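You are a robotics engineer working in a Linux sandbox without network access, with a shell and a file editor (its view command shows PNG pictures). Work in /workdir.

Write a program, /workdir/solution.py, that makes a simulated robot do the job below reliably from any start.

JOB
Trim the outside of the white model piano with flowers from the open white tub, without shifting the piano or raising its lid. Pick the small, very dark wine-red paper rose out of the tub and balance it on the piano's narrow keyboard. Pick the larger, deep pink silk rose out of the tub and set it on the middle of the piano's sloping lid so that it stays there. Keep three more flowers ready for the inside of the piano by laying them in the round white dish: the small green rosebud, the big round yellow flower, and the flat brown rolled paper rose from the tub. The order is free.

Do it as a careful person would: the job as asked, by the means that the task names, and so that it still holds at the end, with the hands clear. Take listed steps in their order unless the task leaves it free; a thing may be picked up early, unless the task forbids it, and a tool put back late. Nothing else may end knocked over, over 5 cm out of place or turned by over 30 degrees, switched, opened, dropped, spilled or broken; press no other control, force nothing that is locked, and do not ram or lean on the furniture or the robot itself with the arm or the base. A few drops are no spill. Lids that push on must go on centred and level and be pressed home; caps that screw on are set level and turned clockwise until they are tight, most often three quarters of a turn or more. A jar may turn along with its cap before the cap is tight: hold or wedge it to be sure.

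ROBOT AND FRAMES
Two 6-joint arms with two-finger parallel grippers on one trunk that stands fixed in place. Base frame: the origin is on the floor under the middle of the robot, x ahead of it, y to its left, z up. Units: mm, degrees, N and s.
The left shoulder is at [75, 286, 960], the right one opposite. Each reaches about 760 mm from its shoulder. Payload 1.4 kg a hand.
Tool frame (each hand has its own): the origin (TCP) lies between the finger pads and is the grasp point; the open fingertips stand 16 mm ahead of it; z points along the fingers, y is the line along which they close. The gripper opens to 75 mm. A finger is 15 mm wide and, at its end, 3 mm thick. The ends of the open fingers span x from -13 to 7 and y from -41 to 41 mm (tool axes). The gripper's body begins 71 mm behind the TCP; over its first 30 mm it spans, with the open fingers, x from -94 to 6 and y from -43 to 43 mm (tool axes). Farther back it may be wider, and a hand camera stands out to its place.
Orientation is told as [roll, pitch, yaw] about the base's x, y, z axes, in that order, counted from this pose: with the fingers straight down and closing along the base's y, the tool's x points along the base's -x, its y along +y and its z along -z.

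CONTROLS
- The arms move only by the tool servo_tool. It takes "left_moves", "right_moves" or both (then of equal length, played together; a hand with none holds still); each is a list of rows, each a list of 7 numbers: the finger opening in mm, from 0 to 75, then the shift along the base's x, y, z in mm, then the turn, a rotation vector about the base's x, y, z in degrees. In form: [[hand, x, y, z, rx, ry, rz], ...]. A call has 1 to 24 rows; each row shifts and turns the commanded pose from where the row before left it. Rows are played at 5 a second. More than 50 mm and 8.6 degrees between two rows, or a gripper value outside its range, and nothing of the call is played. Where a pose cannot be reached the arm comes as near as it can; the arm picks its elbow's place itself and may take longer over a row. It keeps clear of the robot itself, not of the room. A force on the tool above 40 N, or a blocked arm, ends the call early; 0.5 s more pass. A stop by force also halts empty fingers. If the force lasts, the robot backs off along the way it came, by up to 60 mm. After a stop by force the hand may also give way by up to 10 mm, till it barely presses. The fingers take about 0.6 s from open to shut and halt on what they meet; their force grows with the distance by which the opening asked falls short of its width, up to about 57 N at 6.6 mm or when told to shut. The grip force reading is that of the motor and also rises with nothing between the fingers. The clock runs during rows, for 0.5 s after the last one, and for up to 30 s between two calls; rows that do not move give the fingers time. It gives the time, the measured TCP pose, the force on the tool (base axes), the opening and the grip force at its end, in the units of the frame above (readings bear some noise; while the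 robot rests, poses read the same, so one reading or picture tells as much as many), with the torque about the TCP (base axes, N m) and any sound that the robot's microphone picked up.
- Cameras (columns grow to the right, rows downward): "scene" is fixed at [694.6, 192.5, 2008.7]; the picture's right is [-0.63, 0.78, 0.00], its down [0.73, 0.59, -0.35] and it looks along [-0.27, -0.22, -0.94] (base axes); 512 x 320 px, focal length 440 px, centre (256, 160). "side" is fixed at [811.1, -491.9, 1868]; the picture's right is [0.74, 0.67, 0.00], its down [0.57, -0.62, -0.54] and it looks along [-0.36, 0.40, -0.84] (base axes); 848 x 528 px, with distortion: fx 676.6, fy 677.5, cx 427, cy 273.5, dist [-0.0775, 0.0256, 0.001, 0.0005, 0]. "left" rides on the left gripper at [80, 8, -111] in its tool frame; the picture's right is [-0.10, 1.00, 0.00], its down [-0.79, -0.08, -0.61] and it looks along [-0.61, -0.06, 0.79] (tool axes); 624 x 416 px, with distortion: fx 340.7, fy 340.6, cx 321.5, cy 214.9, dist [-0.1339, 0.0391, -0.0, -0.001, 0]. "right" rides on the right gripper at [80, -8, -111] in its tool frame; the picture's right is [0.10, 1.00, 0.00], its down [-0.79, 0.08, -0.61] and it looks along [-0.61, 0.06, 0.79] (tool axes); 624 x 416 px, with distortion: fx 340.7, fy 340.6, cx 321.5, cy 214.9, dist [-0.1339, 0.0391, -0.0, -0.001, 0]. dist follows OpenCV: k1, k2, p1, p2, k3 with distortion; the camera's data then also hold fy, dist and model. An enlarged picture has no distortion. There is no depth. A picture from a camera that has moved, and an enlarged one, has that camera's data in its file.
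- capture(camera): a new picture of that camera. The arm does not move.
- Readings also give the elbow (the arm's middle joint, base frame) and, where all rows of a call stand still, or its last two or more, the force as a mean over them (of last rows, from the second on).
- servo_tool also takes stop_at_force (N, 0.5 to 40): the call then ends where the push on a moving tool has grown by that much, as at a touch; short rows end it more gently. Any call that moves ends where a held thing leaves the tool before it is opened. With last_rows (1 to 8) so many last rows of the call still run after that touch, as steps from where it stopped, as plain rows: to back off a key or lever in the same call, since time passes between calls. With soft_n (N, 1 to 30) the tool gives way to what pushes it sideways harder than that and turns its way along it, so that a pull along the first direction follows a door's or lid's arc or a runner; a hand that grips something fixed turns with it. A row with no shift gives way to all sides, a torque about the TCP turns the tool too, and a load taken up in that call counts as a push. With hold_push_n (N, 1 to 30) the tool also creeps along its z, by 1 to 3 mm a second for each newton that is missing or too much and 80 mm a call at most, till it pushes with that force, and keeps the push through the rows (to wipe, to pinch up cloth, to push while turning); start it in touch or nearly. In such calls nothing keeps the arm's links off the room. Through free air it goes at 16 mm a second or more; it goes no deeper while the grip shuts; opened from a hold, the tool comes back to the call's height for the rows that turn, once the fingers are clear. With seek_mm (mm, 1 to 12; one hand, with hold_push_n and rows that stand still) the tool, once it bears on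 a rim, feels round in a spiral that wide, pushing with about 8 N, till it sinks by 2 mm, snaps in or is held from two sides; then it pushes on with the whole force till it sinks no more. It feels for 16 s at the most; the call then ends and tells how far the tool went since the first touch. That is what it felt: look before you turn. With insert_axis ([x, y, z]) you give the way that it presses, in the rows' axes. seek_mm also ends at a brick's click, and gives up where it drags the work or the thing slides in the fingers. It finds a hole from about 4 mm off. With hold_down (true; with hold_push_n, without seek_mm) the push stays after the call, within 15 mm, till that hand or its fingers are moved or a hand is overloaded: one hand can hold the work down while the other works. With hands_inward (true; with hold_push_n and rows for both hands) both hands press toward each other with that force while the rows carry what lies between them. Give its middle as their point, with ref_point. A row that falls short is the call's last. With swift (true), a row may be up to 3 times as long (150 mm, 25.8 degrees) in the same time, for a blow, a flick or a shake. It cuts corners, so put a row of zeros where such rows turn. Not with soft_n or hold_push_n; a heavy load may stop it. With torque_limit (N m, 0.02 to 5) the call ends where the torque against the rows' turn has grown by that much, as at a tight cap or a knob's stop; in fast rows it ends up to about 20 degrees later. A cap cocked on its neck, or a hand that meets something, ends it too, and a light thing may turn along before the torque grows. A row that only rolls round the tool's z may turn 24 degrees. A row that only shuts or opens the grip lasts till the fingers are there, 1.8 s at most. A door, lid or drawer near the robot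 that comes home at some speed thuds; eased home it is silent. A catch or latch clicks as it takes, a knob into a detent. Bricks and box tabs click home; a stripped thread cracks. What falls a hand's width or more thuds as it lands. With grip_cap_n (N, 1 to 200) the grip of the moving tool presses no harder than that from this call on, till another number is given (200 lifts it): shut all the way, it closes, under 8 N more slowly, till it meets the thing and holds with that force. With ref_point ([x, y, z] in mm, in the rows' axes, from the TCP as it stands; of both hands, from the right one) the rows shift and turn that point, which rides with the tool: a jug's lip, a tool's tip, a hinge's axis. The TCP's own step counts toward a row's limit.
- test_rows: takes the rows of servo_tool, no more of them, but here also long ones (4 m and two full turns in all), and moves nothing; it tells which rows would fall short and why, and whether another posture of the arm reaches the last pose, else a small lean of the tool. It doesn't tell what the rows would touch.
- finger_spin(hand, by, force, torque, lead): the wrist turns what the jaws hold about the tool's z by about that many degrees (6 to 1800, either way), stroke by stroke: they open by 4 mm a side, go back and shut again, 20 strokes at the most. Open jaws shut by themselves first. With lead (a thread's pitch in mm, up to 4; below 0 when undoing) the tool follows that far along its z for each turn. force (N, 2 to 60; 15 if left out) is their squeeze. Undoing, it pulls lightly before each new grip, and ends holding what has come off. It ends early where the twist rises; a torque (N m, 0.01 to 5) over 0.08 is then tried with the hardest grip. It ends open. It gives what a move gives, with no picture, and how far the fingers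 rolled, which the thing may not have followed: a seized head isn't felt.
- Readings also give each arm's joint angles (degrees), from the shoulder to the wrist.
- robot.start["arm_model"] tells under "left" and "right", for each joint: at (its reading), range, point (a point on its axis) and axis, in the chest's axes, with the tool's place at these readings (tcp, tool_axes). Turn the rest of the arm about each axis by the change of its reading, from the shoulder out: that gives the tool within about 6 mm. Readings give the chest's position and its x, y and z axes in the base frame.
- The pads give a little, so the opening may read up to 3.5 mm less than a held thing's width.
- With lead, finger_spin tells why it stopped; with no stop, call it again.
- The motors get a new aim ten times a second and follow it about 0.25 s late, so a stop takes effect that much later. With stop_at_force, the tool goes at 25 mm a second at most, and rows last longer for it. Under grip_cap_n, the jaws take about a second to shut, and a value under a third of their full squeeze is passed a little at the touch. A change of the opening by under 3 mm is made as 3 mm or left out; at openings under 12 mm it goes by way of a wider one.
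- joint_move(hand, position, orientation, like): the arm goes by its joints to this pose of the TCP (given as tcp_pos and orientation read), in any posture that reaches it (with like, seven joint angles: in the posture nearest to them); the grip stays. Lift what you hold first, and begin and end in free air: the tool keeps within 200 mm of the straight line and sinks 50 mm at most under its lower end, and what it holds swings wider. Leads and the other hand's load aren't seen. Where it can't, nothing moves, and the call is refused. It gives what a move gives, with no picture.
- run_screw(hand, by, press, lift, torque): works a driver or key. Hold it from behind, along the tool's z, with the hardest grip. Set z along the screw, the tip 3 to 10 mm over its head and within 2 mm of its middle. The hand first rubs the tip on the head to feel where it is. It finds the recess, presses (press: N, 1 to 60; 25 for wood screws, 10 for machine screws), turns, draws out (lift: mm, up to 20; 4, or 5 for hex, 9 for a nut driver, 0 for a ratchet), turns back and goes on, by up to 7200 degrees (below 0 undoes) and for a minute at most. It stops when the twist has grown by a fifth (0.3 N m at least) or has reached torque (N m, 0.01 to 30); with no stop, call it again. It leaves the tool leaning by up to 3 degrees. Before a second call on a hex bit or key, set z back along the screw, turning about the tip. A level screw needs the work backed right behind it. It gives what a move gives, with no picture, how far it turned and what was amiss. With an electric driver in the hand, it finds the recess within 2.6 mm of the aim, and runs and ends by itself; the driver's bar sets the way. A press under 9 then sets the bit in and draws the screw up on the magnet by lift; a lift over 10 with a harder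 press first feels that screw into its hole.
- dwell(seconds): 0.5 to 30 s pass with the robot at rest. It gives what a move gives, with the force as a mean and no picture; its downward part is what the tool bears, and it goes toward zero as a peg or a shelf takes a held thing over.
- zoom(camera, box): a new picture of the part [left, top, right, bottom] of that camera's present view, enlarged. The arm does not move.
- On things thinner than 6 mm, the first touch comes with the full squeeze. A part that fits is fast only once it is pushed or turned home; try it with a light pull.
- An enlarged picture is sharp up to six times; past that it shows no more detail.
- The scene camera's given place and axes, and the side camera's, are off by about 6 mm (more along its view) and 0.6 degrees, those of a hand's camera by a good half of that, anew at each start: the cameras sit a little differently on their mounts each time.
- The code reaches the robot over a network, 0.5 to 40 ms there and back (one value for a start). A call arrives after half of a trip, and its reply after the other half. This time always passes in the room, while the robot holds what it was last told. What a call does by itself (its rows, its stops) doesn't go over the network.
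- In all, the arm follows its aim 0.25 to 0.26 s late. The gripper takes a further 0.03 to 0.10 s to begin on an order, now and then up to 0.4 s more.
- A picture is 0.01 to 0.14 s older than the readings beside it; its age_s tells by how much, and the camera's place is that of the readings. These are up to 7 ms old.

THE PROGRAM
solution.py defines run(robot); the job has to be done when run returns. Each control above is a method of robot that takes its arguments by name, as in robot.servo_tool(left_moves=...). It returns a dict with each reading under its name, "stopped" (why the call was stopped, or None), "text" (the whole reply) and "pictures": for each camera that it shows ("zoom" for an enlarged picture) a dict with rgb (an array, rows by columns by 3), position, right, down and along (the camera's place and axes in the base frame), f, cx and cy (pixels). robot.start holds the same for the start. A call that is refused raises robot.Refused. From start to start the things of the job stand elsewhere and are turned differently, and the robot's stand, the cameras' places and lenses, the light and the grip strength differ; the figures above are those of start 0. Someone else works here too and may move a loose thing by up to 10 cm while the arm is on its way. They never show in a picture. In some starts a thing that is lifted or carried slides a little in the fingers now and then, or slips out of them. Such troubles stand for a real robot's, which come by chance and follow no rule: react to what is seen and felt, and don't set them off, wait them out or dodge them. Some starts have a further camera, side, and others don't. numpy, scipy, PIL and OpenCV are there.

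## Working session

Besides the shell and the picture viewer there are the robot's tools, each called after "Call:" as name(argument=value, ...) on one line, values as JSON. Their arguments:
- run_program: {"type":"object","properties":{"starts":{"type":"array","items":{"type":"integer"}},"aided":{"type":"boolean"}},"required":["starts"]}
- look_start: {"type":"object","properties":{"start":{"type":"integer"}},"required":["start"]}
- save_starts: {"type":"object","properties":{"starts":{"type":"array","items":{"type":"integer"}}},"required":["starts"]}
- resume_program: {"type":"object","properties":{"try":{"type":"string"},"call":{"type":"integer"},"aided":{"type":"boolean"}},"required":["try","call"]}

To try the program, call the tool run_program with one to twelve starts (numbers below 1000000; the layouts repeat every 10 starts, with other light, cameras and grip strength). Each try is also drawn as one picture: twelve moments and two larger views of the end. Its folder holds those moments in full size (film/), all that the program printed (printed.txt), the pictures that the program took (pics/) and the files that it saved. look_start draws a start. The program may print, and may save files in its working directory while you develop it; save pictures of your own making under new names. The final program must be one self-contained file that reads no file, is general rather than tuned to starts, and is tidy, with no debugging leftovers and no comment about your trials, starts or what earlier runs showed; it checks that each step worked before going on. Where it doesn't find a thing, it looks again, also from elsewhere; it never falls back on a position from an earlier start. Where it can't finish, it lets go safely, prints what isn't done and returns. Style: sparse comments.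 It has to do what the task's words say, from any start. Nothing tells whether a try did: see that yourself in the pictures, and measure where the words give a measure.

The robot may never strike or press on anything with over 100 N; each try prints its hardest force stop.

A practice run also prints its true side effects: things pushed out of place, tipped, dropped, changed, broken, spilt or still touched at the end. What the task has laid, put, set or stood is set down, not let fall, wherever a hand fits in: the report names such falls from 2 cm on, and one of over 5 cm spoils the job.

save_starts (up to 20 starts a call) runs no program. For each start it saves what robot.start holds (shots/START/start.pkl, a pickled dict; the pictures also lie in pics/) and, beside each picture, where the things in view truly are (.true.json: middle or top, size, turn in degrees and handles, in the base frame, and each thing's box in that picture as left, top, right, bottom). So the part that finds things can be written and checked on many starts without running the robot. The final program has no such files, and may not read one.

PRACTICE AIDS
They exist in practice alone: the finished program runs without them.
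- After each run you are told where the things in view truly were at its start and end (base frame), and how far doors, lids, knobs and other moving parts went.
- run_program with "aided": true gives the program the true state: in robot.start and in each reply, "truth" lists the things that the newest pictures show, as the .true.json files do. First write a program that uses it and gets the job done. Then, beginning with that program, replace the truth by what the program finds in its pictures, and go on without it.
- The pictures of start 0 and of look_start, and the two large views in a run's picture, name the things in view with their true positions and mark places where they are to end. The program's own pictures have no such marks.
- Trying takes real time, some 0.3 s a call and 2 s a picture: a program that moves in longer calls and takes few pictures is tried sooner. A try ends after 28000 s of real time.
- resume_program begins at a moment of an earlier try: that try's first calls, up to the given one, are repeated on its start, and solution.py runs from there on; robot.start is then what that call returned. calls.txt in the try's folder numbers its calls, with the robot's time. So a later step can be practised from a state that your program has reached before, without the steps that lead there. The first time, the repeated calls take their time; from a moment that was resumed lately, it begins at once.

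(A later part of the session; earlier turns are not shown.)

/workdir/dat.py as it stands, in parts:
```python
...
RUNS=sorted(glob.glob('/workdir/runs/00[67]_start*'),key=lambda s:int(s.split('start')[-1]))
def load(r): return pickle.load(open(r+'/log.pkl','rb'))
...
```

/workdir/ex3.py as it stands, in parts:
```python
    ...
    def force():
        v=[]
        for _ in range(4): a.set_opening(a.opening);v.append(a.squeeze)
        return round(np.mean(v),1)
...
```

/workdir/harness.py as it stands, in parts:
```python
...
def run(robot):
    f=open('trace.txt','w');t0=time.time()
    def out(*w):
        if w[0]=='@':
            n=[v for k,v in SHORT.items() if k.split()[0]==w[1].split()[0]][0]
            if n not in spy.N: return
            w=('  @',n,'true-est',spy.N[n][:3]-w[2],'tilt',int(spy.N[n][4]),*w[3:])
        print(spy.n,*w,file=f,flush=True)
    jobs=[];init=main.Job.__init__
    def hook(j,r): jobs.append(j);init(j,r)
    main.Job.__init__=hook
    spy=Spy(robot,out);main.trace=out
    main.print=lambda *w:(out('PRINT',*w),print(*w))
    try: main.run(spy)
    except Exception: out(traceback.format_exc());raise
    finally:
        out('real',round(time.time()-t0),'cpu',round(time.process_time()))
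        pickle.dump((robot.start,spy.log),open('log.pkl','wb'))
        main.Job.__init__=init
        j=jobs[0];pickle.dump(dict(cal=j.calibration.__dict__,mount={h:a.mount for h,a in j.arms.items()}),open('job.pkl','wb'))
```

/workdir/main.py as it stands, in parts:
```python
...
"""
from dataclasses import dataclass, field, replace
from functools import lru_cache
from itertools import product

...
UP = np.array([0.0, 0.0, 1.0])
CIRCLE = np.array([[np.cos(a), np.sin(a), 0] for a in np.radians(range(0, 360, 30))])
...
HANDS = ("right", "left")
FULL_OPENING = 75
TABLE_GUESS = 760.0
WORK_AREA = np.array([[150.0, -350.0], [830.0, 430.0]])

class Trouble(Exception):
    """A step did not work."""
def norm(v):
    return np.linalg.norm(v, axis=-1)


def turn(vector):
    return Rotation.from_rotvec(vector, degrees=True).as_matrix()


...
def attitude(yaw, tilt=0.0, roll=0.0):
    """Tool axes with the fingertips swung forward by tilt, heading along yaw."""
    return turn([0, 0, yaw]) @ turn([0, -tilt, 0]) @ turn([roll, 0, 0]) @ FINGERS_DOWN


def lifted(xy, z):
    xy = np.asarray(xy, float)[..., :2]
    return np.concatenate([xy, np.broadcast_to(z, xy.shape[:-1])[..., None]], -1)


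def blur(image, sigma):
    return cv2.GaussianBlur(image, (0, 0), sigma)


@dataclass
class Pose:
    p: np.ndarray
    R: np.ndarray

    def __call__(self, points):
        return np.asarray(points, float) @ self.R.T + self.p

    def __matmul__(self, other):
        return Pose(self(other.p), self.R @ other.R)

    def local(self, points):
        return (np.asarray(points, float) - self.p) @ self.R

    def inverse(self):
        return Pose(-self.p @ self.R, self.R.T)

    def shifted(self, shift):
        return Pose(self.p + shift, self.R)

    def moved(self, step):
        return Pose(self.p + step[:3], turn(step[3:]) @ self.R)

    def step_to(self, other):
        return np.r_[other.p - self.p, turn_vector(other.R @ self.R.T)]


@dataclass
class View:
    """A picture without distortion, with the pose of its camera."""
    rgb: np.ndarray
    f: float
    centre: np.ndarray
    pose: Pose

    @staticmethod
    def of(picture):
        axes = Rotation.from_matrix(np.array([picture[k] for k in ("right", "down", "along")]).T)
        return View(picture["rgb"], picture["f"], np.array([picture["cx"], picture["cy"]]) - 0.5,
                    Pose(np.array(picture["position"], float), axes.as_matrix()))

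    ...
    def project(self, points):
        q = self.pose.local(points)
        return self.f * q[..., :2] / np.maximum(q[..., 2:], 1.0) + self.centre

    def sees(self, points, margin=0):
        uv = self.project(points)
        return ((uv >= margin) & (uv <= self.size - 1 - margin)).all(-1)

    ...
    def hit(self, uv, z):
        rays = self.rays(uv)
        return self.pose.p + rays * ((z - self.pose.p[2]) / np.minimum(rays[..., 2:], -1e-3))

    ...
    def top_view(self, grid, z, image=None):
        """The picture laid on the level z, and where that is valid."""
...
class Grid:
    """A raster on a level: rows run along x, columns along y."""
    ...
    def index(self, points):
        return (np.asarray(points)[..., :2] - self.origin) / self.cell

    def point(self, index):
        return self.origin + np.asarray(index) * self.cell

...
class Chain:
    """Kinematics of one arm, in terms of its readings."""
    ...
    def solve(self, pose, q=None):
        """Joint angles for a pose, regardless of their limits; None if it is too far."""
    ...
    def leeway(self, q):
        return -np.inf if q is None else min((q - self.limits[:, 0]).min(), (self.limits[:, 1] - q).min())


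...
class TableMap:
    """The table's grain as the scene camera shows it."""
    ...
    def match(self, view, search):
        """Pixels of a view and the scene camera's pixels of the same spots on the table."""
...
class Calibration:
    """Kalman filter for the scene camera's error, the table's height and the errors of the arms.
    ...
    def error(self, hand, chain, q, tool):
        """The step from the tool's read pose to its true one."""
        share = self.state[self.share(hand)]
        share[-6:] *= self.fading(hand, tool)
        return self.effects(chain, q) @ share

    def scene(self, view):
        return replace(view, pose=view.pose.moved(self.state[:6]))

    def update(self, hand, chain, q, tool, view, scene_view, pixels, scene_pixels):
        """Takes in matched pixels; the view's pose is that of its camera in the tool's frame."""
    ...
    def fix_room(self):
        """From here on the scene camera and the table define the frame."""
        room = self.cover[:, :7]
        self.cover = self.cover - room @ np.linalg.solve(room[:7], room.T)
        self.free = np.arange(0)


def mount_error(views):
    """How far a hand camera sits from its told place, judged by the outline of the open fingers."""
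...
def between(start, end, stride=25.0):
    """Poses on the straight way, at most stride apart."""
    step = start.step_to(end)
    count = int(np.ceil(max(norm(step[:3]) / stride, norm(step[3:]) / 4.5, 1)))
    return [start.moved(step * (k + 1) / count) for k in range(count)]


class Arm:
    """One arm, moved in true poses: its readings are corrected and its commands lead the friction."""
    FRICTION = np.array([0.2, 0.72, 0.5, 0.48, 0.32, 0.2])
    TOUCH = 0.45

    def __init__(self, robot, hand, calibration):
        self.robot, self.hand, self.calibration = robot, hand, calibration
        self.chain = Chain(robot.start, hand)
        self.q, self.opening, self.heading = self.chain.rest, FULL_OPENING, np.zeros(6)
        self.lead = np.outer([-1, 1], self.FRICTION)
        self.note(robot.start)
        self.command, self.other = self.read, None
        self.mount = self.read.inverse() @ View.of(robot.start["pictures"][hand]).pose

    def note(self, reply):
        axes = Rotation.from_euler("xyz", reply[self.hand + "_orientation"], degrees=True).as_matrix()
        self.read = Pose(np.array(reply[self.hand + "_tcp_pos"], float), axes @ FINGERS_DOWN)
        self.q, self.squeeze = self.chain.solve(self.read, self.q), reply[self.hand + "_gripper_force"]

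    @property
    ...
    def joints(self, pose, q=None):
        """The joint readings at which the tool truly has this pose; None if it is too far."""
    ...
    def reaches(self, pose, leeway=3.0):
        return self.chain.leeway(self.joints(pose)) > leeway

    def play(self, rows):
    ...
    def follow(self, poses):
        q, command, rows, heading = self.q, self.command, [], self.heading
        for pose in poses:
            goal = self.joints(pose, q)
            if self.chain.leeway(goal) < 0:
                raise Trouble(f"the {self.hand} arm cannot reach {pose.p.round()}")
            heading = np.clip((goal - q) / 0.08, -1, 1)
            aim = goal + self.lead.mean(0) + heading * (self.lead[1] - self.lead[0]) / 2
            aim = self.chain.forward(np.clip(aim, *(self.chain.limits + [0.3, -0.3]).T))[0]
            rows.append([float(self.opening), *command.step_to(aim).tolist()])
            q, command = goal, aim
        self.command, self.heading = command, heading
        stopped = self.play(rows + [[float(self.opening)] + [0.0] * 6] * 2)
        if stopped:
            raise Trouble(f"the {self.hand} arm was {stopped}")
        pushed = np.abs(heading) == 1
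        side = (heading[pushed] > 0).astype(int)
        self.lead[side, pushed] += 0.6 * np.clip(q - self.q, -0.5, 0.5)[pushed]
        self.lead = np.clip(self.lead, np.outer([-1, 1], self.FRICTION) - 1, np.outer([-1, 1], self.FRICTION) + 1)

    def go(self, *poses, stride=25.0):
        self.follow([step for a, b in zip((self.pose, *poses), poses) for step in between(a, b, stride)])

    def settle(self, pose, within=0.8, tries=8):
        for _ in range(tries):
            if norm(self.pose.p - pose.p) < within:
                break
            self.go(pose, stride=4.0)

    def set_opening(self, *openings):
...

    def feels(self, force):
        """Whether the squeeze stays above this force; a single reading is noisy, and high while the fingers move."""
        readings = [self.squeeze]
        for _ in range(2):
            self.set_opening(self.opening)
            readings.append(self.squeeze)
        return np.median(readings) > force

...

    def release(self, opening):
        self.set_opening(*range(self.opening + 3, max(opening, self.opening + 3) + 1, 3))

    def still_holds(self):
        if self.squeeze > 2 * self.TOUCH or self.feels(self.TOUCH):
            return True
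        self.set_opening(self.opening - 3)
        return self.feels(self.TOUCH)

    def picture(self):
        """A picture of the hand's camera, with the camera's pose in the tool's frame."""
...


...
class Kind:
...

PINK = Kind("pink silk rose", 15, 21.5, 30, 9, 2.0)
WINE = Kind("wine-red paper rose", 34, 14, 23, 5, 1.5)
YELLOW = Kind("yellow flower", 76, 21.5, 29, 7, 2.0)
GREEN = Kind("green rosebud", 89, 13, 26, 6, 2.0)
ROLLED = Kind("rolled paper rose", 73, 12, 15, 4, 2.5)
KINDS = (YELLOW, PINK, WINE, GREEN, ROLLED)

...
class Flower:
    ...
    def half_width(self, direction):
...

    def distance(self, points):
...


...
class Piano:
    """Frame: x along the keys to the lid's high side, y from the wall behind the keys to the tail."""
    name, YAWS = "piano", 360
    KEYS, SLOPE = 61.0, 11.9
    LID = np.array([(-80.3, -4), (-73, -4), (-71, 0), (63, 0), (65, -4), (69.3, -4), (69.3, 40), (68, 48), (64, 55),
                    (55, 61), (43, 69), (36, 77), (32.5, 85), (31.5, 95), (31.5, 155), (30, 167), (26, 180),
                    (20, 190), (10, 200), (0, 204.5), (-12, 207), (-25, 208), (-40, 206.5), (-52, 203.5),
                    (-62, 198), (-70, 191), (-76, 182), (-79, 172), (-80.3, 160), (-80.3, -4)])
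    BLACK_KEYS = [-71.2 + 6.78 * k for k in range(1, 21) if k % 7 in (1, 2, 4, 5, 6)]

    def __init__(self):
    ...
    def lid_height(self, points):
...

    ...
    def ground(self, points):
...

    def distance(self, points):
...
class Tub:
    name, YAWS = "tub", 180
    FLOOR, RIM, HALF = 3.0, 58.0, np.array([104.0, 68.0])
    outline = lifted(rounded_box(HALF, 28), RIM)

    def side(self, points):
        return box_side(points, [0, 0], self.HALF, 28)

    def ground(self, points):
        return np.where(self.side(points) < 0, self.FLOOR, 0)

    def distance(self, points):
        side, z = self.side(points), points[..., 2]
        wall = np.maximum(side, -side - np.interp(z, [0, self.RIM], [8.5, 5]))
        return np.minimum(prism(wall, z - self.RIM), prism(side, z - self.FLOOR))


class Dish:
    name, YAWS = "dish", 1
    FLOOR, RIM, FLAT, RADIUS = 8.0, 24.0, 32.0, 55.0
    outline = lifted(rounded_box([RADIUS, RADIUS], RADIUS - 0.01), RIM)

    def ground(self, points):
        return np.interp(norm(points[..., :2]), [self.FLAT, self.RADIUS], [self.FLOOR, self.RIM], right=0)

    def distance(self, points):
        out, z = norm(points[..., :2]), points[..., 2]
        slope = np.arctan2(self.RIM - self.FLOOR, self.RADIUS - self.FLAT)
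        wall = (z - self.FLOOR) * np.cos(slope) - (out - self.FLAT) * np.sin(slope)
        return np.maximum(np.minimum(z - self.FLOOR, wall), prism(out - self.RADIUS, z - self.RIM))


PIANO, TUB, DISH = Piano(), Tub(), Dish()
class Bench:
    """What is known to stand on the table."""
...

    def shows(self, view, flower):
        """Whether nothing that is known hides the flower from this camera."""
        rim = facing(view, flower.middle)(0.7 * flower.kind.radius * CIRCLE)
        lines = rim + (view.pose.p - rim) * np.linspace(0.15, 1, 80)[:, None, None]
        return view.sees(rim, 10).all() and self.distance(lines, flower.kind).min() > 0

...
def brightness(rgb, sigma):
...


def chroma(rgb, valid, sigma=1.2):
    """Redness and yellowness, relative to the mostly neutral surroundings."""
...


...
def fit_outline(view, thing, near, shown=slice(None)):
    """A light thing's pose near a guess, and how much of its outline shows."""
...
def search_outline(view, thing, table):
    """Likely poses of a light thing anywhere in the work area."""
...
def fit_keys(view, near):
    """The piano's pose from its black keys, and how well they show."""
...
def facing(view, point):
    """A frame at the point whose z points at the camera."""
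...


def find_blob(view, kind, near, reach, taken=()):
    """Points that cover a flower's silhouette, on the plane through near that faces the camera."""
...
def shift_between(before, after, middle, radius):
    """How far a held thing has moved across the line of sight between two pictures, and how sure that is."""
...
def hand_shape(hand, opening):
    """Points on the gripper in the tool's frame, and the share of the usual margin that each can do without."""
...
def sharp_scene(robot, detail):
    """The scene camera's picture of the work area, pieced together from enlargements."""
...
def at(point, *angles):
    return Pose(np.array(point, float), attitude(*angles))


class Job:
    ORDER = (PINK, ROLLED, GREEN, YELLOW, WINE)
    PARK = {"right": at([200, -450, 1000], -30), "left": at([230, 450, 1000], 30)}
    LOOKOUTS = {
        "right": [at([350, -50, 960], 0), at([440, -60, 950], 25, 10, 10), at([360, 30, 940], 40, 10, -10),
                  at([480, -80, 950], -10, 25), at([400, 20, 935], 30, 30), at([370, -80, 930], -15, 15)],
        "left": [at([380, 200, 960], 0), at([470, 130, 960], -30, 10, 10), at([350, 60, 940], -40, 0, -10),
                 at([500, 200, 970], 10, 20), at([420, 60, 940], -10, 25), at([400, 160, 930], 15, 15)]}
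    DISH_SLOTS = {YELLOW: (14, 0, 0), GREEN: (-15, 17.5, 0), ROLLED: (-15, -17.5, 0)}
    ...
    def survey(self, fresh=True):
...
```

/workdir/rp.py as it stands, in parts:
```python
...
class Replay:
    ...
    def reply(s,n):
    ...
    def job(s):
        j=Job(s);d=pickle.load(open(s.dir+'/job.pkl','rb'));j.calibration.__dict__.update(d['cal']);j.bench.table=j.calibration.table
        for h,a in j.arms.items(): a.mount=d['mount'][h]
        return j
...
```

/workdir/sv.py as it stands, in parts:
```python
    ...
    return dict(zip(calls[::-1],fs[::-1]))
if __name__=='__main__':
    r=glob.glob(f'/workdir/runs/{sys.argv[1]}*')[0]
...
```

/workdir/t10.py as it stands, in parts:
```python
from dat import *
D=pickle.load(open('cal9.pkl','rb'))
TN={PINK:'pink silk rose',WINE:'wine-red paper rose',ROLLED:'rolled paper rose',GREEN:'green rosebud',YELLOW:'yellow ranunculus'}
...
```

Call:
resume_program(try="024_start0", call=310, aided=true)

```text
start 0: the program ran to its end; ended at 417 s after 1 calls; force stops 0; side effects: trim flower on the floor; spare flower broken; spare flower is still touched; trim flower was dropped, not set down; pink silk rose was let fall 96 cm into its place; picture: runs/036_start0/film.png
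truly, at the start (base frame, mm): wine-red paper rose middle [584.0, -74.0, 775.0], turned -90.0 degrees; piano keyboard top [483.0, 47.0, 821.0], turned -60.0 degrees; pink silk rose middle [510.0, -100.0, 778.0], turned -90.0 degrees; piano lid top top [592.0, 135.0, 873.0], turned -60.0 degrees; green rosebud middle [377.0, 18.0, 773.0], turned -36.0 degrees; trinket dish middle [329.0, -153.0, 772.0], turned -173.0 degrees; yellow ranunculus middle [309.0, 85.0, 775.0], turned -179.0 degrees; rolled paper rose middle [584.0, -127.0, 771.0], turned -90.0 degrees; tall support block middle [520.0, 68.0, 853.0], turned -60.0 degrees; flower tub middle [530.0, -100.0, 789.0], turned -90.0 degrees; black tub lid middle [380.0, 260.0, 762.0], turned -90.0 degrees; piano lid middle [564.0, 113.0, 873.0], turned to 11.9 degrees (shut 12.0, open 96.0); model piano middle [570.0, 100.0, 808.0], turned -60.0 degrees; tall support block middle [625.0, 129.0, 853.0], turned -60.0 degrees
truly, at the end (base frame, mm): wine-red paper rose middle [590.0, -70.0, 775.0], turned -88.0 degrees; piano keyboard top [483.0, 47.0, 821.0], turned -60.0 degrees; pink silk rose middle [194.0, -438.0, 15.0], turned -141.0 degrees; piano lid top top [592.0, 135.0, 873.0], turned -60.0 degrees; green rosebud middle [308.0, -146.0, 781.0], turned -107.0 degrees; trinket dish middle [327.0, -154.0, 772.0], turned -171.0 degrees; yellow ranunculus middle [346.0, -147.0, 783.0], turned 154.0 degrees; rolled paper rose middle [321.0, -172.0, 776.0], turned -19.0 degrees; flower tub middle [532.0, -99.0, 789.0], turned -90.0 degrees; tall support block middle [520.0, 68.0, 853.0], turned -60.0 degrees; model piano middle [570.0, 100.0, 808.0], turned -60.0 degrees; piano lid middle [564.0, 113.0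, 873.0], turned to 11.9 degrees (shut 12.0, open 96.0); tall support block middle [625.0, 129.0, 853.0], turned -60.0 degrees; large wooden heart middle [759.0, 90.0, 761.0], turned -85.0 degrees; art brush middle [820.0, -56.0, 765.0], turned 0.0 degrees; art brush middle [820.0, -28.0, 765.0], turned 0.0 degrees
truly, parts that move: piano lid turns from 12 (shut) to 96 (open) degrees: 11.9 at the start, 11.9 to 11.9 on the way, 11.9 at the end
```

Call:
resume_program(try="024_start0", call=296, aided=true)

```text
start 0: the program ran to its end; ended at 399 s after 1 calls; force stops 0; side effects: trim flower on the floor; trim flower was dropped, not set down; pink silk rose was let fall 96 cm into its place; picture: runs/037_start0/film.png
truly, at the start (base frame, mm): wine-red paper rose middle [584.0, -74.0, 775.0], turned -90.0 degrees; piano keyboard top [483.0, 47.0, 821.0], turned -60.0 degrees; pink silk rose middle [510.0, -100.0, 778.0], turned -90.0 degrees; piano lid top top [592.0, 135.0, 873.0], turned -60.0 degrees; green rosebud middle [377.0, 18.0, 773.0], turned -36.0 degrees; trinket dish middle [329.0, -153.0, 772.0], turned -173.0 degrees; yellow ranunculus middle [309.0, 85.0, 775.0], turned -179.0 degrees; rolled paper rose middle [584.0, -127.0, 771.0], turned -90.0 degrees; tall support block middle [520.0, 68.0, 853.0], turned -60.0 degrees; flower tub middle [530.0, -100.0, 789.0], turned -90.0 degrees; black tub lid middle [380.0, 260.0, 762.0], turned -90.0 degrees; piano lid middle [564.0, 113.0, 873.0], turned to 11.9 degrees (shut 12.0, open 96.0); model piano middle [570.0, 100.0, 808.0], turned -60.0 degrees; tall support block middle [625.0, 129.0, 853.0], turned -60.0 degrees
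truly, at the end (base frame, mm): wine-red paper rose middle [586.0, -73.0, 775.0], turned -90.0 degrees; piano keyboard top [483.0, 47.0, 821.0], turned -60.0 degrees; pink silk rose middle [194.0, -438.0, 15.0], turned -141.0 degrees; piano lid top top [592.0, 135.0, 873.0], turned -60.0 degrees; green rosebud middle [308.0, -146.0, 781.0], turned -107.0 degrees; trinket dish middle [327.0, -154.0, 772.0], turned -171.0 degrees; yellow ranunculus middle [346.0, -147.0, 783.0], turned 154.0 degrees; rolled paper rose middle [321.0, -172.0, 776.0], turned -19.0 degrees; flower tub middle [532.0, -99.0, 789.0], turned -90.0 degrees; tall support block middle [520.0, 68.0, 853.0], turned -60.0 degrees; model piano middle [570.0, 100.0, 808.0], turned -60.0 degrees; piano lid middle [564.0, 113.0, 873.0], turned to 11.9 degrees (shut 12.0, open 96.0); tall support block middle [625.0, 129.0, 853.0], turned -60.0 degrees; large wooden heart middle [759.0, 90.0, 761.0], turned -85.0 degrees; art brush middle [820.0, -56.0, 765.0], turned 0.0 degrees; art brush middle [820.0, -28.0, 765.0], turned 0.0 degrees
truly, parts that move: piano lid turns from 12 (shut) to 96 (open) degrees: 11.9 at the start, 11.9 to 11.9 on the way, 11.9 at the end
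```

```bash
cd /workdir && cp stub.py solution.py && python - <<'E'
import re
def sub(f,a,b):
    s=open(f).read();assert s.count(a)==1,(f,a,s.count(a));open(f,'w').write(s.replace(a,b))
A='src/40_arm.py'
sub(A,'''    TOUCH = 0.45
''','''    TOUCH, LEAST_BEND = 0.35, 33.0
''')
sub(A,'''        self.q, self.opening, self.heading = self.chain.rest, FULL_OPENING, np.zeros(6)
        self.lead = np.outer([-1, 1], self.FRICTION)
''','''        self.opening, self.lead = FULL_OPENING, np.outer([-1, 1], self.FRICTION)
''')
sub(A,'''        self.q, self.squeeze = self.chain.solve(self.read, self.q), reply[self.hand + "_gripper_force"]
''','''        coarse = np.array(reply[self.hand + "_joint angles"])[Chain.JOINTS]
        fine = self.chain.solve(self.read, coarse)
        self.q, self.squeeze = coarse if fine is None else fine, reply[self.hand + "_gripper_force"]
''')
sub(A,'''        return self.chain.leeway(self.joints(pose)) > leeway
''','''        """A nearly straight elbow does not count: there the readings cannot be trusted."""
        q = self.joints(pose)
        return self.chain.leeway(q) > leeway and q[2] > self.LEAST_BEND + leeway
''')
sub(A,'q, command, rows, heading = self.q, self.command, [], self.heading','q, command, rows = self.q, self.command, []')
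sub(A,'self.command, self.heading = command, heading','self.command = command')
s=open(A).read()
i=s.index('    def feels(');j=s.index('    def release(')
s=s[:i]+'''    def force(self):
        """The squeeze at rest; a single reading is noisy, and high while the fingers move."""
        readings = []
        for _ in range(4):
            self.set_opening(self.opening)
            readings.append(self.squeeze)
        return np.sort(readings)[:-1].mean()

    def grip(self, widest, least, force):
        """Closes till the thing is lightly held. Steps under 3 mm have to go by way of a wider opening."""
        opening = round(widest)
        while opening > least:
            self.set_opening(max(self.opening, opening + 4), opening)
            felt = self.force() if self.squeeze > self.TOUCH else 0
            trace("grip", opening, round(felt, 1))
            if felt > force:
                return True
            opening -= 1
        return False

'''+s[j:]
s=s.replace('''        if self.squeeze > 2 * self.TOUCH or self.feels(self.TOUCH):
            return True
        self.set_opening(self.opening - 3)
        return self.feels(self.TOUCH)
''','''        if self.squeeze > 2 * self.TOUCH or self.force() > 0.6 * self.TOUCH:
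            return True
        self.set_opening(self.opening - 3)
        return self.force() > self.TOUCH
''')
s=s.replace("self.set_opening(max(self.opening, opening + 4), opening)","self.set_opening(opening + 4, opening)")
open(A,'w').write(s)

B='src/50_bench.py'
sub(B,'''PINK = Kind("pink silk rose", 15, 21.5, 30, 9, 2.0)
WINE = Kind("wine-red paper rose", 34, 14, 23, 5, 1.5)
YELLOW = Kind("yellow flower", 76, 21.5, 29, 7, 2.0)
GREEN = Kind("green rosebud", 89, 13, 26, 6, 2.0)
ROLLED = Kind("rolled paper rose", 73, 12, 15, 4, 2.5)
''','''PINK = Kind("pink silk rose", 15, 21.5, 30, 9, 1.2)
WINE = Kind("wine-red paper rose", 34, 14, 23, 6.5, 0.7)
YELLOW = Kind("yellow flower", 76, 21.5, 29, 7, 1.2)
GREEN = Kind("green rosebud", 89, 13, 26, 6, 1.2)
ROLLED = Kind("rolled paper rose", 73, 12, 15, 4, 1.5)
''')
s=open(B).read()
i=s.index('    def shows(')
s=s[:i]+'''    def shows(self, eye, flower):
        """Whether nothing that is known hides the flower from this point."""
        share = np.linspace(0.2, 1, 40)
        line = flower.middle + (eye - flower.middle) * share[:, None]
        return (self.distance(line, flower.kind) > 0.55 * flower.kind.radius * (1 - share)).all()

    def resting(self, view, pixel, height):
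        """The farthest unhidden point on a line of sight that lies that high above its ground."""
        line = view.hit(pixel, self.table + height + np.arange(135, -0.01, -0.5)[:, None])
        below = line[:, 2] - height < self.ground(line) + 0.26
        entries = np.flatnonzero(below & ~np.r_[False, below[:-1]])
        unhidden = np.minimum.accumulate(self.distance(line))[entries] > -3
        return line[entries[max(unhidden.sum() - 1, 0)]]


'''
open(B,'w').write(s)

P='src/60_plan.py'
s=open(P).read()
i=s.index('@dataclass\nclass Site')
s=s[:i]+'''@dataclass
class Site:
    """Where a flower is to stand: its foot's pose, on what, and the side from which it comes in."""
    foot: Pose
    cost: float = 0.0
    thing: object = None
    away: np.ndarray = field(default_factory=lambda: np.zeros(3))


@dataclass
class Hold:
    """A way to have the hand at a flower; middle is the flower's middle in the tool's frame."""
    cost: float
    pose: Pose
    lean: tuple
    opening: int
    middle: np.ndarray
    width: float
    site: Site

    @property
    def hover(self):
        return self.pose.shifted(UP * HOVER + self.site.away * 10)


@dataclass
class Plan:
    """A transfer of one flower, with the corners of the way to it and of the way with it."""
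    arm: Arm
    flower: Flower
    grasp: Hold
    setting: Hold
    approach: list = None
    carry: list = None

    @property
    def cost(self):
        tilt, roll = self.grasp.lean
        return self.grasp.cost + self.setting.cost + 0.03 * tilt + 0.1 * abs(roll)


def cheapest_first(options):
    return sorted(options, key=lambda option: option.cost)


class Planner:
    MARGIN = 3.5
    LEANS = [(tilt, roll) for tilt in range(0, 46, 5) for roll in (0, -6, 6, -12, 12)]

    def __init__(self, bench):
        self.bench = bench

    def room(self, arm, poses, opening, kind=None):
        points, spare = hand_shape(arm.hand, opening)
        return (self.bench.distance(np.array([pose(points) for pose in poses]), kind) + spare).min(1)

    def holds(self, arm, flower, lean, middles, site):
        """The best hold for each heading that has room."""
        kind, (x, y, _), found = flower.kind, flower.middle - arm.chain.points[0], []
        slant = kind.height * abs(np.sin(np.radians(lean[1])))
        for swing in range(-60, 61, 10):
            axes = attitude(np.degrees(np.arctan2(y, x)) + swing, *lean)
            width, options = 2 * flower.half_width(axes[:, 1]), []
            axes = site.foot.R @ axes
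            for (gap, gap_cost), (middle, cost) in product(((7.5, 0), (4, 2)), middles):
                pose, opening = Pose(flower.middle - axes @ middle, axes), int(min(width + 2 * gap + slant, FULL_OPENING))
                room = self.room(arm, [pose], opening, kind)[0]
                if room > self.MARGIN:
                    cost += site.cost + gap_cost + 40 * np.exp(-room / 2.5) + 0.02 * abs(swing) + 0.15 * width
                    cost += 3 * (not self.bench.shows(pose(arm.mount.p) + UP * HOVER, flower))
                    options.append(Hold(cost, pose, lean, opening, middle, width, site))
                if room > 7:
                    break
            found += cheapest_first(options)[:1]
        return found

    def best_in_reach(self, arm, holds):
        return next((h for h in cheapest_first(holds) if arm.reaches(h.pose) and arm.reaches(h.hover, 2)), None)

    def transfer(self, arm, flower, sites):
        """The best plan by which this arm takes a flower and sets it down, as it stood, at one of the sites."""
        kind, plans = flower.kind, []
        origin = Site(Pose(flower.middle - UP * kind.height / 2, np.eye(3)))
        middles = [(np.array([0.5, 0, 16 - bite]), cost) for bite, cost in ((kind.bite, 0), (kind.bite - 2, kind.shallow_cost))]
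        for lean in self.LEANS:
            grasp = self.best_in_reach(arm, self.holds(arm, flower, lean, middles, origin))
            if grasp is None:
                continue
            settings = []
            for site in sites:
                placed_flower = Flower(kind, site.foot(UP * kind.height / 2), np.eye(2) * (grasp.width / 2) ** 2)
                settings += self.holds(arm, placed_flower, lean, [(grasp.middle, 0)], site)
            setting = self.best_in_reach(arm, settings)
            if setting:
                plans.append(Plan(arm, flower, grasp, setting))
        for plan in cheapest_first(plans):
            grasp = plan.grasp
            plan.approach = self.route(arm, arm.pose, grasp.hover, grasp.opening)
            plan.carry = self.route(arm, grasp.pose, plan.setting.hover, int(grasp.width), kind, grasp.middle)
            if plan.approach and plan.carry:
                return plan
        return None

    def route(self, arm, start, goal, opening, kind=None, load=None, insist=False):
        """The two corners of a low way up, over and down; load is a held flower's middle in the tool's frame."""

        def room(poses):
            space = self.room(arm, poses, opening, kind)
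            if load is not None:
                space = np.minimum(space, self.bench.distance(np.array([p(load) for p in poses]), kind) - kind.radius)
            return space.min()

        def raised(pose, z):
            outward = np.cross(pose.p - arm.chain.points[0], UP)
            for lean in range(0, 25, 6):
                corner = Pose(lifted(pose.p, max(z, pose.p[2])), turn(outward / norm(outward) * lean) @ pose.R)
                if arm.reaches(corner):
                    return corner
            return None

        best = (-np.inf, None)
        for z in np.arange(50, 240, 10) + self.bench.table:
            up, down = raised(start, z), raised(goal, z)
            if up is None or down is None:
                continue
            over, legs = [up, *between(up, down, 10)], between(start, up, 10) + between(down, goal, 10)
            slack = min(room(over) - 14, room(legs) - min(room([start, goal]), 6) + 0.5)
            if slack > (best[0] if insist else 0) and all(arm.reaches(pose, 1.5) for pose in over[::4]):
                best = (slack, [up, down])
                if slack > 0:
                    break
        return best[1]


'''
s=s.replace("kind.shallow_cost","5 if kind == WINE else 2")
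open(P,'w').write(s)
sub('src/10_base.py','FULL_OPENING = 75\n','FULL_OPENING = 75\nHOVER = 35.0\n')
E
sed -i 's/Pose(np.array(point, float), attitude(\*angles))/Pose(np.array(point, float), attitude(*angles))/' src/70_job.py; python - <<'E'
s=open('/workdir/src/70_job.py').read()
head=s[:s.index('class Job:')]
body='''class Survey:
    """Finds out where the cameras, the arms and the things on the table are."""
    PARK = {"right": at([200, -450, 1000], -30), "left": at([230, 450, 1000], 30)}
    LOOKOUTS = {
        "right": [at([350, -50, 960], 0), at([440, -60, 950], 25, 10, 10), at([360, 30, 940], 40, 10, -10),
                  at([480, -80, 950], -10, 25), at([400, 20, 935], 30, 30), at([370, -80, 930], -15, 15)],
        "left": [at([380, 200, 960], 0), at([470, 130, 960], -30, 10, 10), at([350, 60, 940], -40, 0, -10),
                 at([500, 200, 970], 10, 20), at([420, 60, 940], -10, 25), at([400, 160, 930], 15, 15)]}
    OVERLOOKS = {"right": [at([400, -110, 890], 20, -20), at([290, -130, 890], 10, -20), at([360, 0, 900], 35, 10)],
                 "left": [at([290, 110, 890], -30, -20), at([400, 190, 920], -10, -15), at([400, 50, 910], -40, 5)]}
    MIDDLE, RANGE = np.array([400.0, 30.0]), 330

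    def __init__(self, robot):
        self.robot, self.calibration = robot, Calibration(TABLE_GUESS)
        self.arms = {hand: Arm(robot, hand, self.calibration) for hand in HANDS}
        self.arms["left"].other, self.arms["right"].other = self.arms["right"], self.arms["left"]
        self.bench = Bench(TABLE_GUESS)
        self.planner = Planner(self.bench)
        self.scene = self.raw_scene = self.table_map = None
        self.lost = set()

    def calibrate(self):
        for hand, arm in self.arms.items():
            arm.go(self.PARK[hand])
        self.raw_scene = sharp_scene(self.robot, 0.62)
        self.table_map = TableMap(self.raw_scene, TABLE_GUESS)
        for hand, arm in self.arms.items():
            sights = []
            for pose in self.LOOKOUTS[hand]:
                if arm.reaches(pose):
                    arm.go(*[at([300, pose.p[1] * 2, 990], 0)] * (not sights), pose)
                    sights.append((arm.picture(), arm.q, arm.read))
            arm.go(at([300, arm.pose.p[1] * 2, 990], 0), self.PARK[hand])
            arm.mount = arm.mount.shifted(mount_error([view for view, _, _ in sights]))
            if sum(self.register(arm, replace(view, pose=arm.mount), q, read, 40) for view, q, read in sights) < 3:
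                raise Trouble(f"the {hand} camera could not be located")
            trace("mount", arm.mount.p)
        self.calibration.fix_room()
        self.bench.table = self.calibration.table
        self.scene = self.calibration.scene(self.raw_scene)
        self.table_map = TableMap(self.scene, self.bench.table)

    def register(self, arm, view, q, read, search):
        tool = read.moved(self.calibration.error(arm.hand, arm.chain, q, read))
        pixels = self.table_map.match(replace(view, pose=tool @ view.pose), search)
        return pixels is not None and self.calibration.update(arm.hand, arm.chain, q, read, view, self.raw_scene, *pixels)

    def look(self, arm):
        """A hand picture in the base frame; the table in it refines the arm's pose."""
        view = arm.picture()
        self.register(arm, view, arm.q, arm.read, 10)
        return replace(view, pose=arm.pose @ view.pose)

    def travel(self, arm, goal):
        corners = self.planner.route(arm, arm.pose, goal, arm.opening, insist=True)
        arm.go(*corners or [arm.pose.shifted(-70 * arm.pose.R[:, 2])], goal)

    def park(self):
        for hand, arm in self.arms.items():
            if norm(arm.pose.p - self.PARK[hand].p) > 30:
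                self.travel(arm, self.PARK[hand])

    def views(self):
        """The scene camera's picture, then those of the hands from several places."""
        yield self.scene
        for hand, arm in self.arms.items():
            for pose in self.OVERLOOKS[hand]:
                if arm.reaches(pose):
                    self.travel(arm, pose)
                    yield self.look(arm)
            self.park()

    def find_thing(self, view, thing):
        fits = [fit_outline(view, thing, self.bench.places[thing])] if thing in self.bench.places else []
        if not fits or fits[0][1] < 0.65:
            fits = [fit_outline(view, thing, guess) for guess in search_outline(view, thing, self.bench.table)]
        pose, fit = max(fits, key=lambda found: found[1])
        if fit >= 0.65:
            self.bench.places[thing] = pose
        return fit >= 0.65

    def flower_near(self, view, kind, near, reach):
        for radius in (reach, 8):
            blob = find_blob(view, kind, near, radius, self.bench.flowers.values())
            if blob is None:
                return None
            near = self.bench.resting(view, view.project(blob.mean(0)), kind.height / 2)
        sizes, axes = np.linalg.eigh(np.cov(blob[:, :2].T))
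        radii = kind.radius * np.clip(np.sqrt(sizes / np.sqrt(sizes.prod())), 0.9, 1.12)
        return Flower(kind, near, axes * radii ** 2 @ axes.T) if norm(near[:2] - self.MIDDLE) < self.RANGE else None

    def find_flower(self, view, kind, last):
        places = [(last.middle, 25)] if last else []
        places += [(self.bench.places[TUB].p + UP * 15, 100)] * (kind in (PINK, WINE, ROLLED))
        if view is self.scene:
            places.append((lifted(self.MIDDLE, self.bench.table + 15), self.RANGE))
        else:
            spots = lifted(Grid.over([270, -230], np.array([680, 330]), 100.0).points().reshape(-1, 2), self.bench.table + 15)
            places += [(spot, 72) for spot in spots[view.sees(spots)]]
        for near, reach in places:
            flower = self.flower_near(view, kind, near, reach)
            if flower:
                self.bench.flowers[kind] = flower
                return True
        return False

    def find_all(self):
        last, self.bench.flowers = self.bench.flowers, {}
        things, kinds = [PIANO, TUB, DISH], KINDS
        for view in self.views():
            things = [thing for thing in things if not self.find_thing(view, thing)]
            if not things:
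                break
        else:
            raise Trouble(f"the {things[0].name} was not found")
        for view in self.views():
            kinds = [kind for kind in kinds if not self.find_flower(view, kind, last.get(kind))]
            if self.lost.issuperset(kinds):
                break
            trace("searching", [kind.name for kind in kinds])
        self.lost = set(kinds)
        self.park()

    def refresh(self):
        self.park()
        self.scene = self.calibration.scene(sharp_scene(self.robot, 0.9))
        self.find_all()

    def bare_spots(self):
        """Free spots of the table between the arms, the roomiest first."""
        grid = Grid.over([230, -160], np.array([540, 260]), 2.0)
        image, valid = self.scene.top_view(grid, self.bench.table, blur(self.scene.rgb, 1.5))
        level, spots = brightness(image, 1), lifted(grid.points(), self.bench.table)
        bare = valid & (norm(chroma(image, valid)) < 0.1) & (np.abs(level - np.median(level)) < 0.45)
        bare &= self.bench.ground(spots) == self.bench.table
        room = distance_transform_edt(np.pad(bare, 1))[1:-1, 1:-1] * grid.cell
        while room.max() > 32:
            spot = spots[np.unravel_index(room.argmax(), room.shape)]
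            room[norm(spots - spot) < 50] = 0
            yield spot


def sighted(view, kind, expected):
    """Whether a flower shows within a few mm of where it is expected."""
    blob = find_blob(view, kind, expected, 8)
    trace("  sighted", None if blob is None else view.pose.R.T @ (blob.mean(0) - expected))
    return blob is not None and norm(blob.mean(0) - expected) < 6


class Transfer:
    """Carries out a plan, looking and feeling on the way."""

    def __init__(self, survey, plan):
        self.survey, self.bench, self.plan = survey, survey.bench, plan
        self.arm, self.kind = plan.arm, plan.flower.kind
        self.middle = self.picture = None

    def check_place(self, view, thing):
        """Makes sure that a thing has not been moved, by the part of its outline that the hand does not hide."""
        arm, pose = self.arm, self.bench.places[thing]
        edge = arm.pose.local(pose(thing.outline)) - arm.mount.p
        x, y, _ = (arm.mount.p + edge * (16 - arm.mount.p[2]) / edge[:, 2:]).T
        hidden = (x < -75) | (x < 25) & (np.abs(y) < arm.opening / 2 + 14 - 0.9 * np.minimum(x, 0))
        shown = view.sees(pose(thing.outline), 10) & ~hidden & (edge[:, 2] > 0)
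        if shown.mean() > 0.15:
            found, fit = fit_outline(view, thing, pose, shown)
            trace("  check", thing.name, round(shown.mean(), 2), round(fit, 2), found.p - pose.p)
            if fit < thing.LEAST_FIT:
                raise Trouble(f"the {thing.name} is no longer where it was")

    def pick(self):
        arm, flower, grasp = self.arm, self.plan.flower, self.plan.grasp
        arm.set_opening(grasp.opening)
        arm.go(*self.plan.approach)
        if TUB.side(self.bench.places[TUB].local(flower.middle)) < 0:
            self.check_place(self.survey.look(arm), TUB)
        try:
            for height, within in ((HOVER, 3), (14, 2), (0, 1.2)):
                pose = grasp.pose.shifted(UP * height)
                arm.go(pose, stride=8)
                arm.settle(pose, within)
                view = self.survey.look(arm)
                trace("pick", height, "off", arm.pose.p - pose.p)
                if self.bench.shows(view.pose.p, flower) and not sighted(view, self.kind, flower.middle):
                    raise Trouble(f"the {self.kind.name} is no longer where it was")
            arm.settle(grasp.pose, 1.2)
            if not arm.grip(grasp.width + 2, 0.7 * self.kind.height, self.kind.squeeze):
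                raise Trouble(f"the {self.kind.name} was missed")
        except Trouble:
            arm.set_opening(grasp.opening)
            arm.go(grasp.hover, stride=8)
            raise
        del self.bench.flowers[self.kind]
        self.middle = arm.pose.local(flower.middle) * [1, 0, 1]
        trace("@", self.kind.name, arm.pose(self.middle), "held", self.middle, arm.opening)

    def inspect(self):
        """A picture, and where the held flower's middle now is in the tool's frame."""
        arm = self.arm
        if not arm.still_holds():
            raise Trouble(f"the {self.kind.name} slipped out of the fingers")
        view = self.survey.look(arm)
        own = replace(view, pose=arm.mount)
        self.picture = self.picture or own
        shift, sure = shift_between(self.picture, own, self.middle, 0.42 * (arm.opening + 4))
        across, down = facing(own, self.middle).R[:, :2], -arm.pose.R[2]
        fall = across @ across.T @ down
        drop = shift @ fall / (fall @ fall)
        trace("@", self.kind.name, arm.pose(self.middle), "shift", shift, round(sure, 2), "drop", round(drop, 1), "N", arm.squeeze)
        return view, self.middle + down * drop * (sure > 0.4 and drop > 1)

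    def set_down(self, setting):
        arm, site = self.arm, setting.site
        spot = setting.pose(setting.middle)
        for height, out, within in ((15, 8, 2), (5, 2, 1.5), (0.8, 0, 1.5)):
            view, middle = self.inspect()
            if site.thing is PIANO and self.kind == WINE and height > 1:
                piano, fit = fit_keys(view, self.bench.places[PIANO])
                trace("keys", self.bench.places[PIANO].local(piano.p), round(fit, 2))
                if fit < 0.4:
                    raise Trouble("the keyboard is not where it was")
                spot = setting.pose(setting.middle) + piano.p - self.bench.places[PIANO].p
            elif site.thing and height > 10:
                self.check_place(view, site.thing)
            pose = Pose(spot + UP * height + site.away * out - setting.pose.R @ middle, setting.pose.R)
            arm.go(pose, stride=6 if out else 2)
            arm.settle(pose, within, 8 if out else 3)
            trace("place", height, "off", arm.pose.p - pose.p)
        self.let_go(setting.opening)
        arm.go(pose.shifted(UP * 8 + site.away * 4), setting.hover.shifted(site.away * 5), stride=6)

    def let_go(self, opening):
        self.bench.flowers[self.kind] = Flower(self.kind, self.arm.pose(self.middle), np.eye(2) * self.kind.radius ** 2)
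        self.arm.release(opening)
        self.middle = None

    def put_back(self):
        """Returns the held flower to where it came from, or else lowers it where it is."""
        arm, grasp = self.arm, self.plan.grasp
        try:
            corners = self.survey.planner.route(arm, arm.pose, grasp.hover, arm.opening, self.kind, self.middle, True)
            arm.go(*corners or self.plan.carry[::-1], grasp.hover)
            self.set_down(grasp)
        except Trouble:
            if self.middle is not None:
                spot = arm.pose(self.middle)
                arm.go(arm.pose.shifted(UP * (self.bench.ground(spot) + self.kind.height / 2 + 3 - spot[2])), stride=5)
                self.let_go(grasp.opening)

    def run(self):
        self.pick()
        try:
            self.arm.go(self.plan.carry[0], stride=15)
            self.inspect()
            self.arm.go(self.plan.carry[1], self.plan.setting.hover)
            self.set_down(self.plan.setting)
        except Trouble:
            if self.middle is not None and self.arm.still_holds():
                self.put_back()
            raise


class Job:
    ORDER, TRIES = (PINK, ROLLED, GREEN, YELLOW, WINE), 6
    DISH_SLOTS = {YELLOW: (14, 0, 0), GREEN: (-15, 17.5, 0), ROLLED: (-15, -17.5, 0)}

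    def __init__(self, robot):
        self.survey = Survey(robot)
        self.arms, self.bench, self.planner = self.survey.arms, self.survey.bench, self.survey.planner

    def is_done(self, kind):
        if kind not in self.bench.flowers:
            return False
        x, y, z = self.bench.places[PIANO if kind in (PINK, WINE) else DISH].local(self.bench.flowers[kind].middle)
        if kind == WINE:
            return abs(x) < 65 and -24 < y < 0 and z > Piano.KEYS
        if kind == PINK:
            return abs(x + 22) < 28 and abs(y - 124) < 26
        return np.hypot(x, y) < Dish.RADIUS - 0.9 * kind.radius

    def sites(self, kind):
        piano = self.bench.places[PIANO]
        if kind == WINE:
            return [Site(Pose(piano([x, -15.5, Piano.KEYS]), np.eye(3)), abs(x) / 30, PIANO, -piano.R[:, 1]) for x in (0, -15, -30)]
        if kind == PINK:
            spot = np.array([-21.0, 120.0])
            return [Site(Pose(piano(lifted(spot, PIANO.lid_height(spot))), turn(-piano.R[:, 1] * Piano.SLOPE)), 0, PIANO)]
        dish, sites = self.bench.places[DISH].p, []
        x, y, _ = dish - self.arms["right"].chain.points[0]
        slot = dish + turn([0, 0, np.degrees(np.arctan2(y, x))]) @ self.DISH_SLOTS[kind]
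        base = 0.75 * kind.radius * CIRCLE
        others = [flower for other, flower in self.bench.flowers.items() if other != kind]
        for spot in lifted(Grid.over(dish[:2] - 30, dish[:2] + 31, 3.0).points().reshape(-1, 2), dish[2] + Dish.FLOOR):
            gap = min([flower.distance(spot) - kind.radius for flower in others], default=99)
            rise = self.bench.ground(spot + base).max() - spot[2]
            if norm(spot - dish) < 30:
                sites.append(Site(Pose(spot + UP * rise, np.eye(3)), 0.3 * norm(spot - slot) + rise + 2 * np.exp(-gap / 2), DISH))
        return cheapest_first(sites)[:2]

    def direct_plan(self, flower, sites):
        hands = HANDS[::-1] if flower.kind == PINK else HANDS
        return next(filter(None, (self.planner.transfer(self.arms[hand], flower, sites) for hand in hands)), None)

    def plan(self, kind):
        """A transfer to the flower's place, or else to a free spot from which that can be done."""
        flower, sites = self.bench.flowers[kind], self.sites(kind)
        plan = self.direct_plan(flower, sites)
        for spot in islice(self.survey.bare_spots(), 0 if plan else 4):
            if self.direct_plan(replace(flower, middle=spot + UP * kind.height / 2), sites):
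                plan = self.direct_plan(flower, [Site(Pose(spot, np.eye(3)))])
            if plan:
                break
        if plan is None:
            raise Trouble(f"the {kind.name} cannot be reached")
        trace("PLAN", kind.name, plan.arm.hand, plan.grasp.lean, plan.grasp.opening, "bite", 16 - plan.grasp.middle[2], round(plan.grasp.cost, 1), round(plan.setting.cost, 1), plan.setting.site.foot.p)
        return plan

    def run(self):
        self.survey.calibrate()
        self.survey.find_all()
        tries = dict.fromkeys(self.ORDER, 0)
        while True:
            due = [kind for kind in self.ORDER if kind in self.bench.flowers and not self.is_done(kind) and tries[kind] < self.TRIES]
            if not due:
                return
            kind = min(due, key=lambda kind: tries[kind] // 3)
            tries[kind] += 1
            try:
                Transfer(self.survey, self.plan(kind)).run()
            except Trouble as trouble:
                print(f"{trouble}; looking again")
            self.survey.refresh()


def trace(*words):
    print(*words)


def run(robot):
    job = Job(robot)
    try:
        job.run()
    except (Trouble, robot.Refused) as trouble:
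        print(f"stopped: {trouble}")
        with suppress(Trouble, robot.Refused):
            job.survey.park()
    undone = [kind.name for kind in Job.ORDER if not job.is_done(kind)]
    print(f"not in place: {', '.join(undone)}" if undone else "all five flowers are in place")
'''
open('/workdir/src/70_job.py','w').write(head+body)
def sub(f,a,b):
    s=open(f).read();assert s.count(a)==1,(f,a,s.count(a));open(f,'w').write(s.replace(a,b))
sub('/workdir/src/10_base.py','from dataclasses','from contextlib import suppress\nfrom dataclasses')
sub('/workdir/src/10_base.py','import product','import islice, product')
B='/workdir/src/50_bench.py'
sub(B,'name, YAWS = "piano", 360','name, YAWS, LEAST_FIT = "piano", 360, 0.25')
sub(B,'name, YAWS = "tub", 180','name, YAWS, LEAST_FIT = "tub", 180, 0.3')
sub(B,'name, YAWS = "dish", 1','name, YAWS, LEAST_FIT = "dish", 1, 0.6')
sub('/workdir/harness.py','j=jobs[0];','j=jobs[0].survey;')
sub('/workdir/rp.py',"j=Job(s);d=","J=Job(s);j=J.survey;j.job=J;d=")
E
sh build.sh; cat > t11.py <<'E'
from dat import *
import main
main.trace=lambda *w:None
D=pickle.load(open('cal9.pkl','rb'))
class R: pass
def mkjob(i):
    z,S,H,T=D[i];r=R();r.start=load(RUNS[i])[0];J=Job(r);J.bench.table=z;s=J.survey;s.scene=S
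    for h,a in J.arms.items(): a.read=s.PARK[h];a.q=a.chain.solve(a.read)
    s.find_all();return J
yw=lambda P:round(float(np.degrees(np.arctan2(-P.R[0,1],P.R[1,1]))))
def show(J,p,t):
    a,g,s,k=p.arm,p.grasp,p.setting,p.flower.kind
    print(k.name[:6],a.hand,g.lean,'yaw',yw(g.pose),yw(s.pose),'open',g.opening,s.opening,'bite',16-g.middle[2],'room',J.planner.room(a,[g.pose],g.opening,k),J.planner.room(a,[s.pose],s.opening,k),'vis',int(J.bench.shows(g.hover(a.mount.p),p.flower)),s.site.foot.p.round(),'elb',a.joints(g.pose)[2].round(),'z',p.approach[1].p[2].round(),p.carry[0].p[2].round(),round(time.time()-t,1))
K=dict(p=PINK,w=WINE,r=ROLLED,g=GREEN,y=YELLOW)
if __name__=='__main__':
  for i in map(int,sys.argv[2:]):
    J=mkjob(i);print('--',i,J.bench.places[TUB].p,[[J.arms[h].reaches(p) for p in P] for h,P in Survey.OVERLOOKS.items()] if i==0 else '')
    for k in [K[c] for c in sys.argv[1]]:
      for _ in range(2):
        t=time.time();p=J.plan(k);show(J,p,t)
        J.bench.flowers[k]=replace(J.bench.flowers[k],middle=p.setting.site.foot(UP*k.height/2))
        if p.setting.site.thing: break
E
python t11.py prgyw 0 1 2 3
```

```text
-- 0 [ 539.23 -101.9   760.59] [[np.False_, np.True_, np.True_], [np.True_, np.False_, np.True_]]
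pink s left (35, 0) yaw -21 -18 open 57 57 bite 9.0 room [7.85] [8.28] vis 1 [596. 130. 874.] elb 47.0 z 861.0 941.0 7.6
rolled right (35, 0) yaw -32 75 open 32 32 bite 2.0 room [5.72] [5.98] vis 1 [ 330. -177.  769.] elb 61.0 z 841.0 861.0 3.4
green  right (15, 0) yaw 44 -29 open 41 41 bite 6.0 room [9.65] [7.21] vis 1 [ 318. -147.  769.] elb 86.0 z 818.0 811.0 4.5
yellow right (0, 0) yaw 56 17 open 56 56 bite 7.0 room [11.5] [7.35] vis 1 [ 354. -150.  771.] elb 50.0 z 819.0 841.0 4.6
wine-r right (45, 0) yaw 53 29 open 44 44 bite 6.5 room [6.66] [6.66] vis 1 [489.  45. 822.] elb 79.0 z 817.0 931.0 5.9
-- 1 [ 476.22 -105.61  758.3 ] 
pink s left (25, 0) yaw -46 -20 open 56 56 bite 9.0 room [8.31] [8.4] vis 1 [534. 127. 871.] elb 52.0 z 878.0 938.0 5.6
rolled right (0, -6) yaw 79 77 open 40 40 bite 2.0 room [7.11] [6.52] vis 1 [ 274. -137.  766.] elb 55.0 z 838.0 858.0 4.0
green  right (10, 0) yaw 49 -15 open 41 41 bite 6.0 room [10.05] [6.85] vis 1 [ 253. -110.  766.] elb 101.0 z 816.0 818.0 5.0
yellow right (5, 0) yaw 60 41 open 56 56 bite 7.0 room [11.] [7.57] vis 1 [ 289. -104.  769.] elb 54.0 z 817.0 828.0 4.9
wine-r right (45, 0) yaw 55 33 open 44 44 bite 6.5 room [6.66] [6.66] vis 1 [427.  41. 819.] elb 100.0 z 815.0 928.0 4.5
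-- 2 [ 527.58 -100.99  761.62] 
pink s left (30, 0) yaw -42 -18 open 56 56 bite 9.0 room [8.21] [8.3] vis 1 [585. 131. 875.] elb 43.0 z 862.0 942.0 5.2
rolled right (20, -6) yaw -4 65 open 33 40 bite 2.0 room [5.66] [4.93] vis 1 [ 352. -150.  770.] elb 42.0 z 842.0 862.0 4.0
green  right (15, 0) yaw 44 -27 open 40 40 bite 6.0 room [9.65] [7.71] vis 1 [ 337. -120.  770.] elb 88.0 z 819.0 822.0 5.1
yellow right (20, 0) yaw 56 19 open 59 59 bite 7.0 room [9.87] [7.89] vis 1 [ 373. -123.  772.] elb 67.0 z 820.0 842.0 5.0
wine-r right (45, 0) yaw 53 30 open 44 44 bite 6.5 room [6.66] [6.66] vis 1 [478.  46. 823.] elb 83.0 z 818.0 932.0 4.4
-- 3 [532.88 -53.03 760.95] 
pink s left (25, 0) yaw -38 -23 open 57 57 bite 9.0 room [8.31] [8.4] vis 1 [591. 179. 874.] elb 47.0 z 861.0 941.0 5.4
rolled right (35, 0) yaw -28 84 open 32 32 bite 2.0 room [6.09] [6.05] vis 1 [ 322. -122.  769.] elb 54.0 z 841.0 861.0 3.3
green  right (10, 0) yaw 48 -20 open 42 42 bite 6.0 room [10.05] [6.15] vis 1 [304. -95. 769.] elb 62.0 z 819.0 821.0 5.7
yellow right (15, 0) yaw 56 37 open 58 58 bite 7.0 room [10.19] [6.91] vis 1 [340. -92. 770.] elb 93.0 z 819.0 831.0 8.0
wine-r right (45, 0) yaw 57 33 open 45 45 bite 6.5 room [6.66] [6.66] vis 0 [484.  93. 822.] elb 73.0 z 818.0 931.0 9.2
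```

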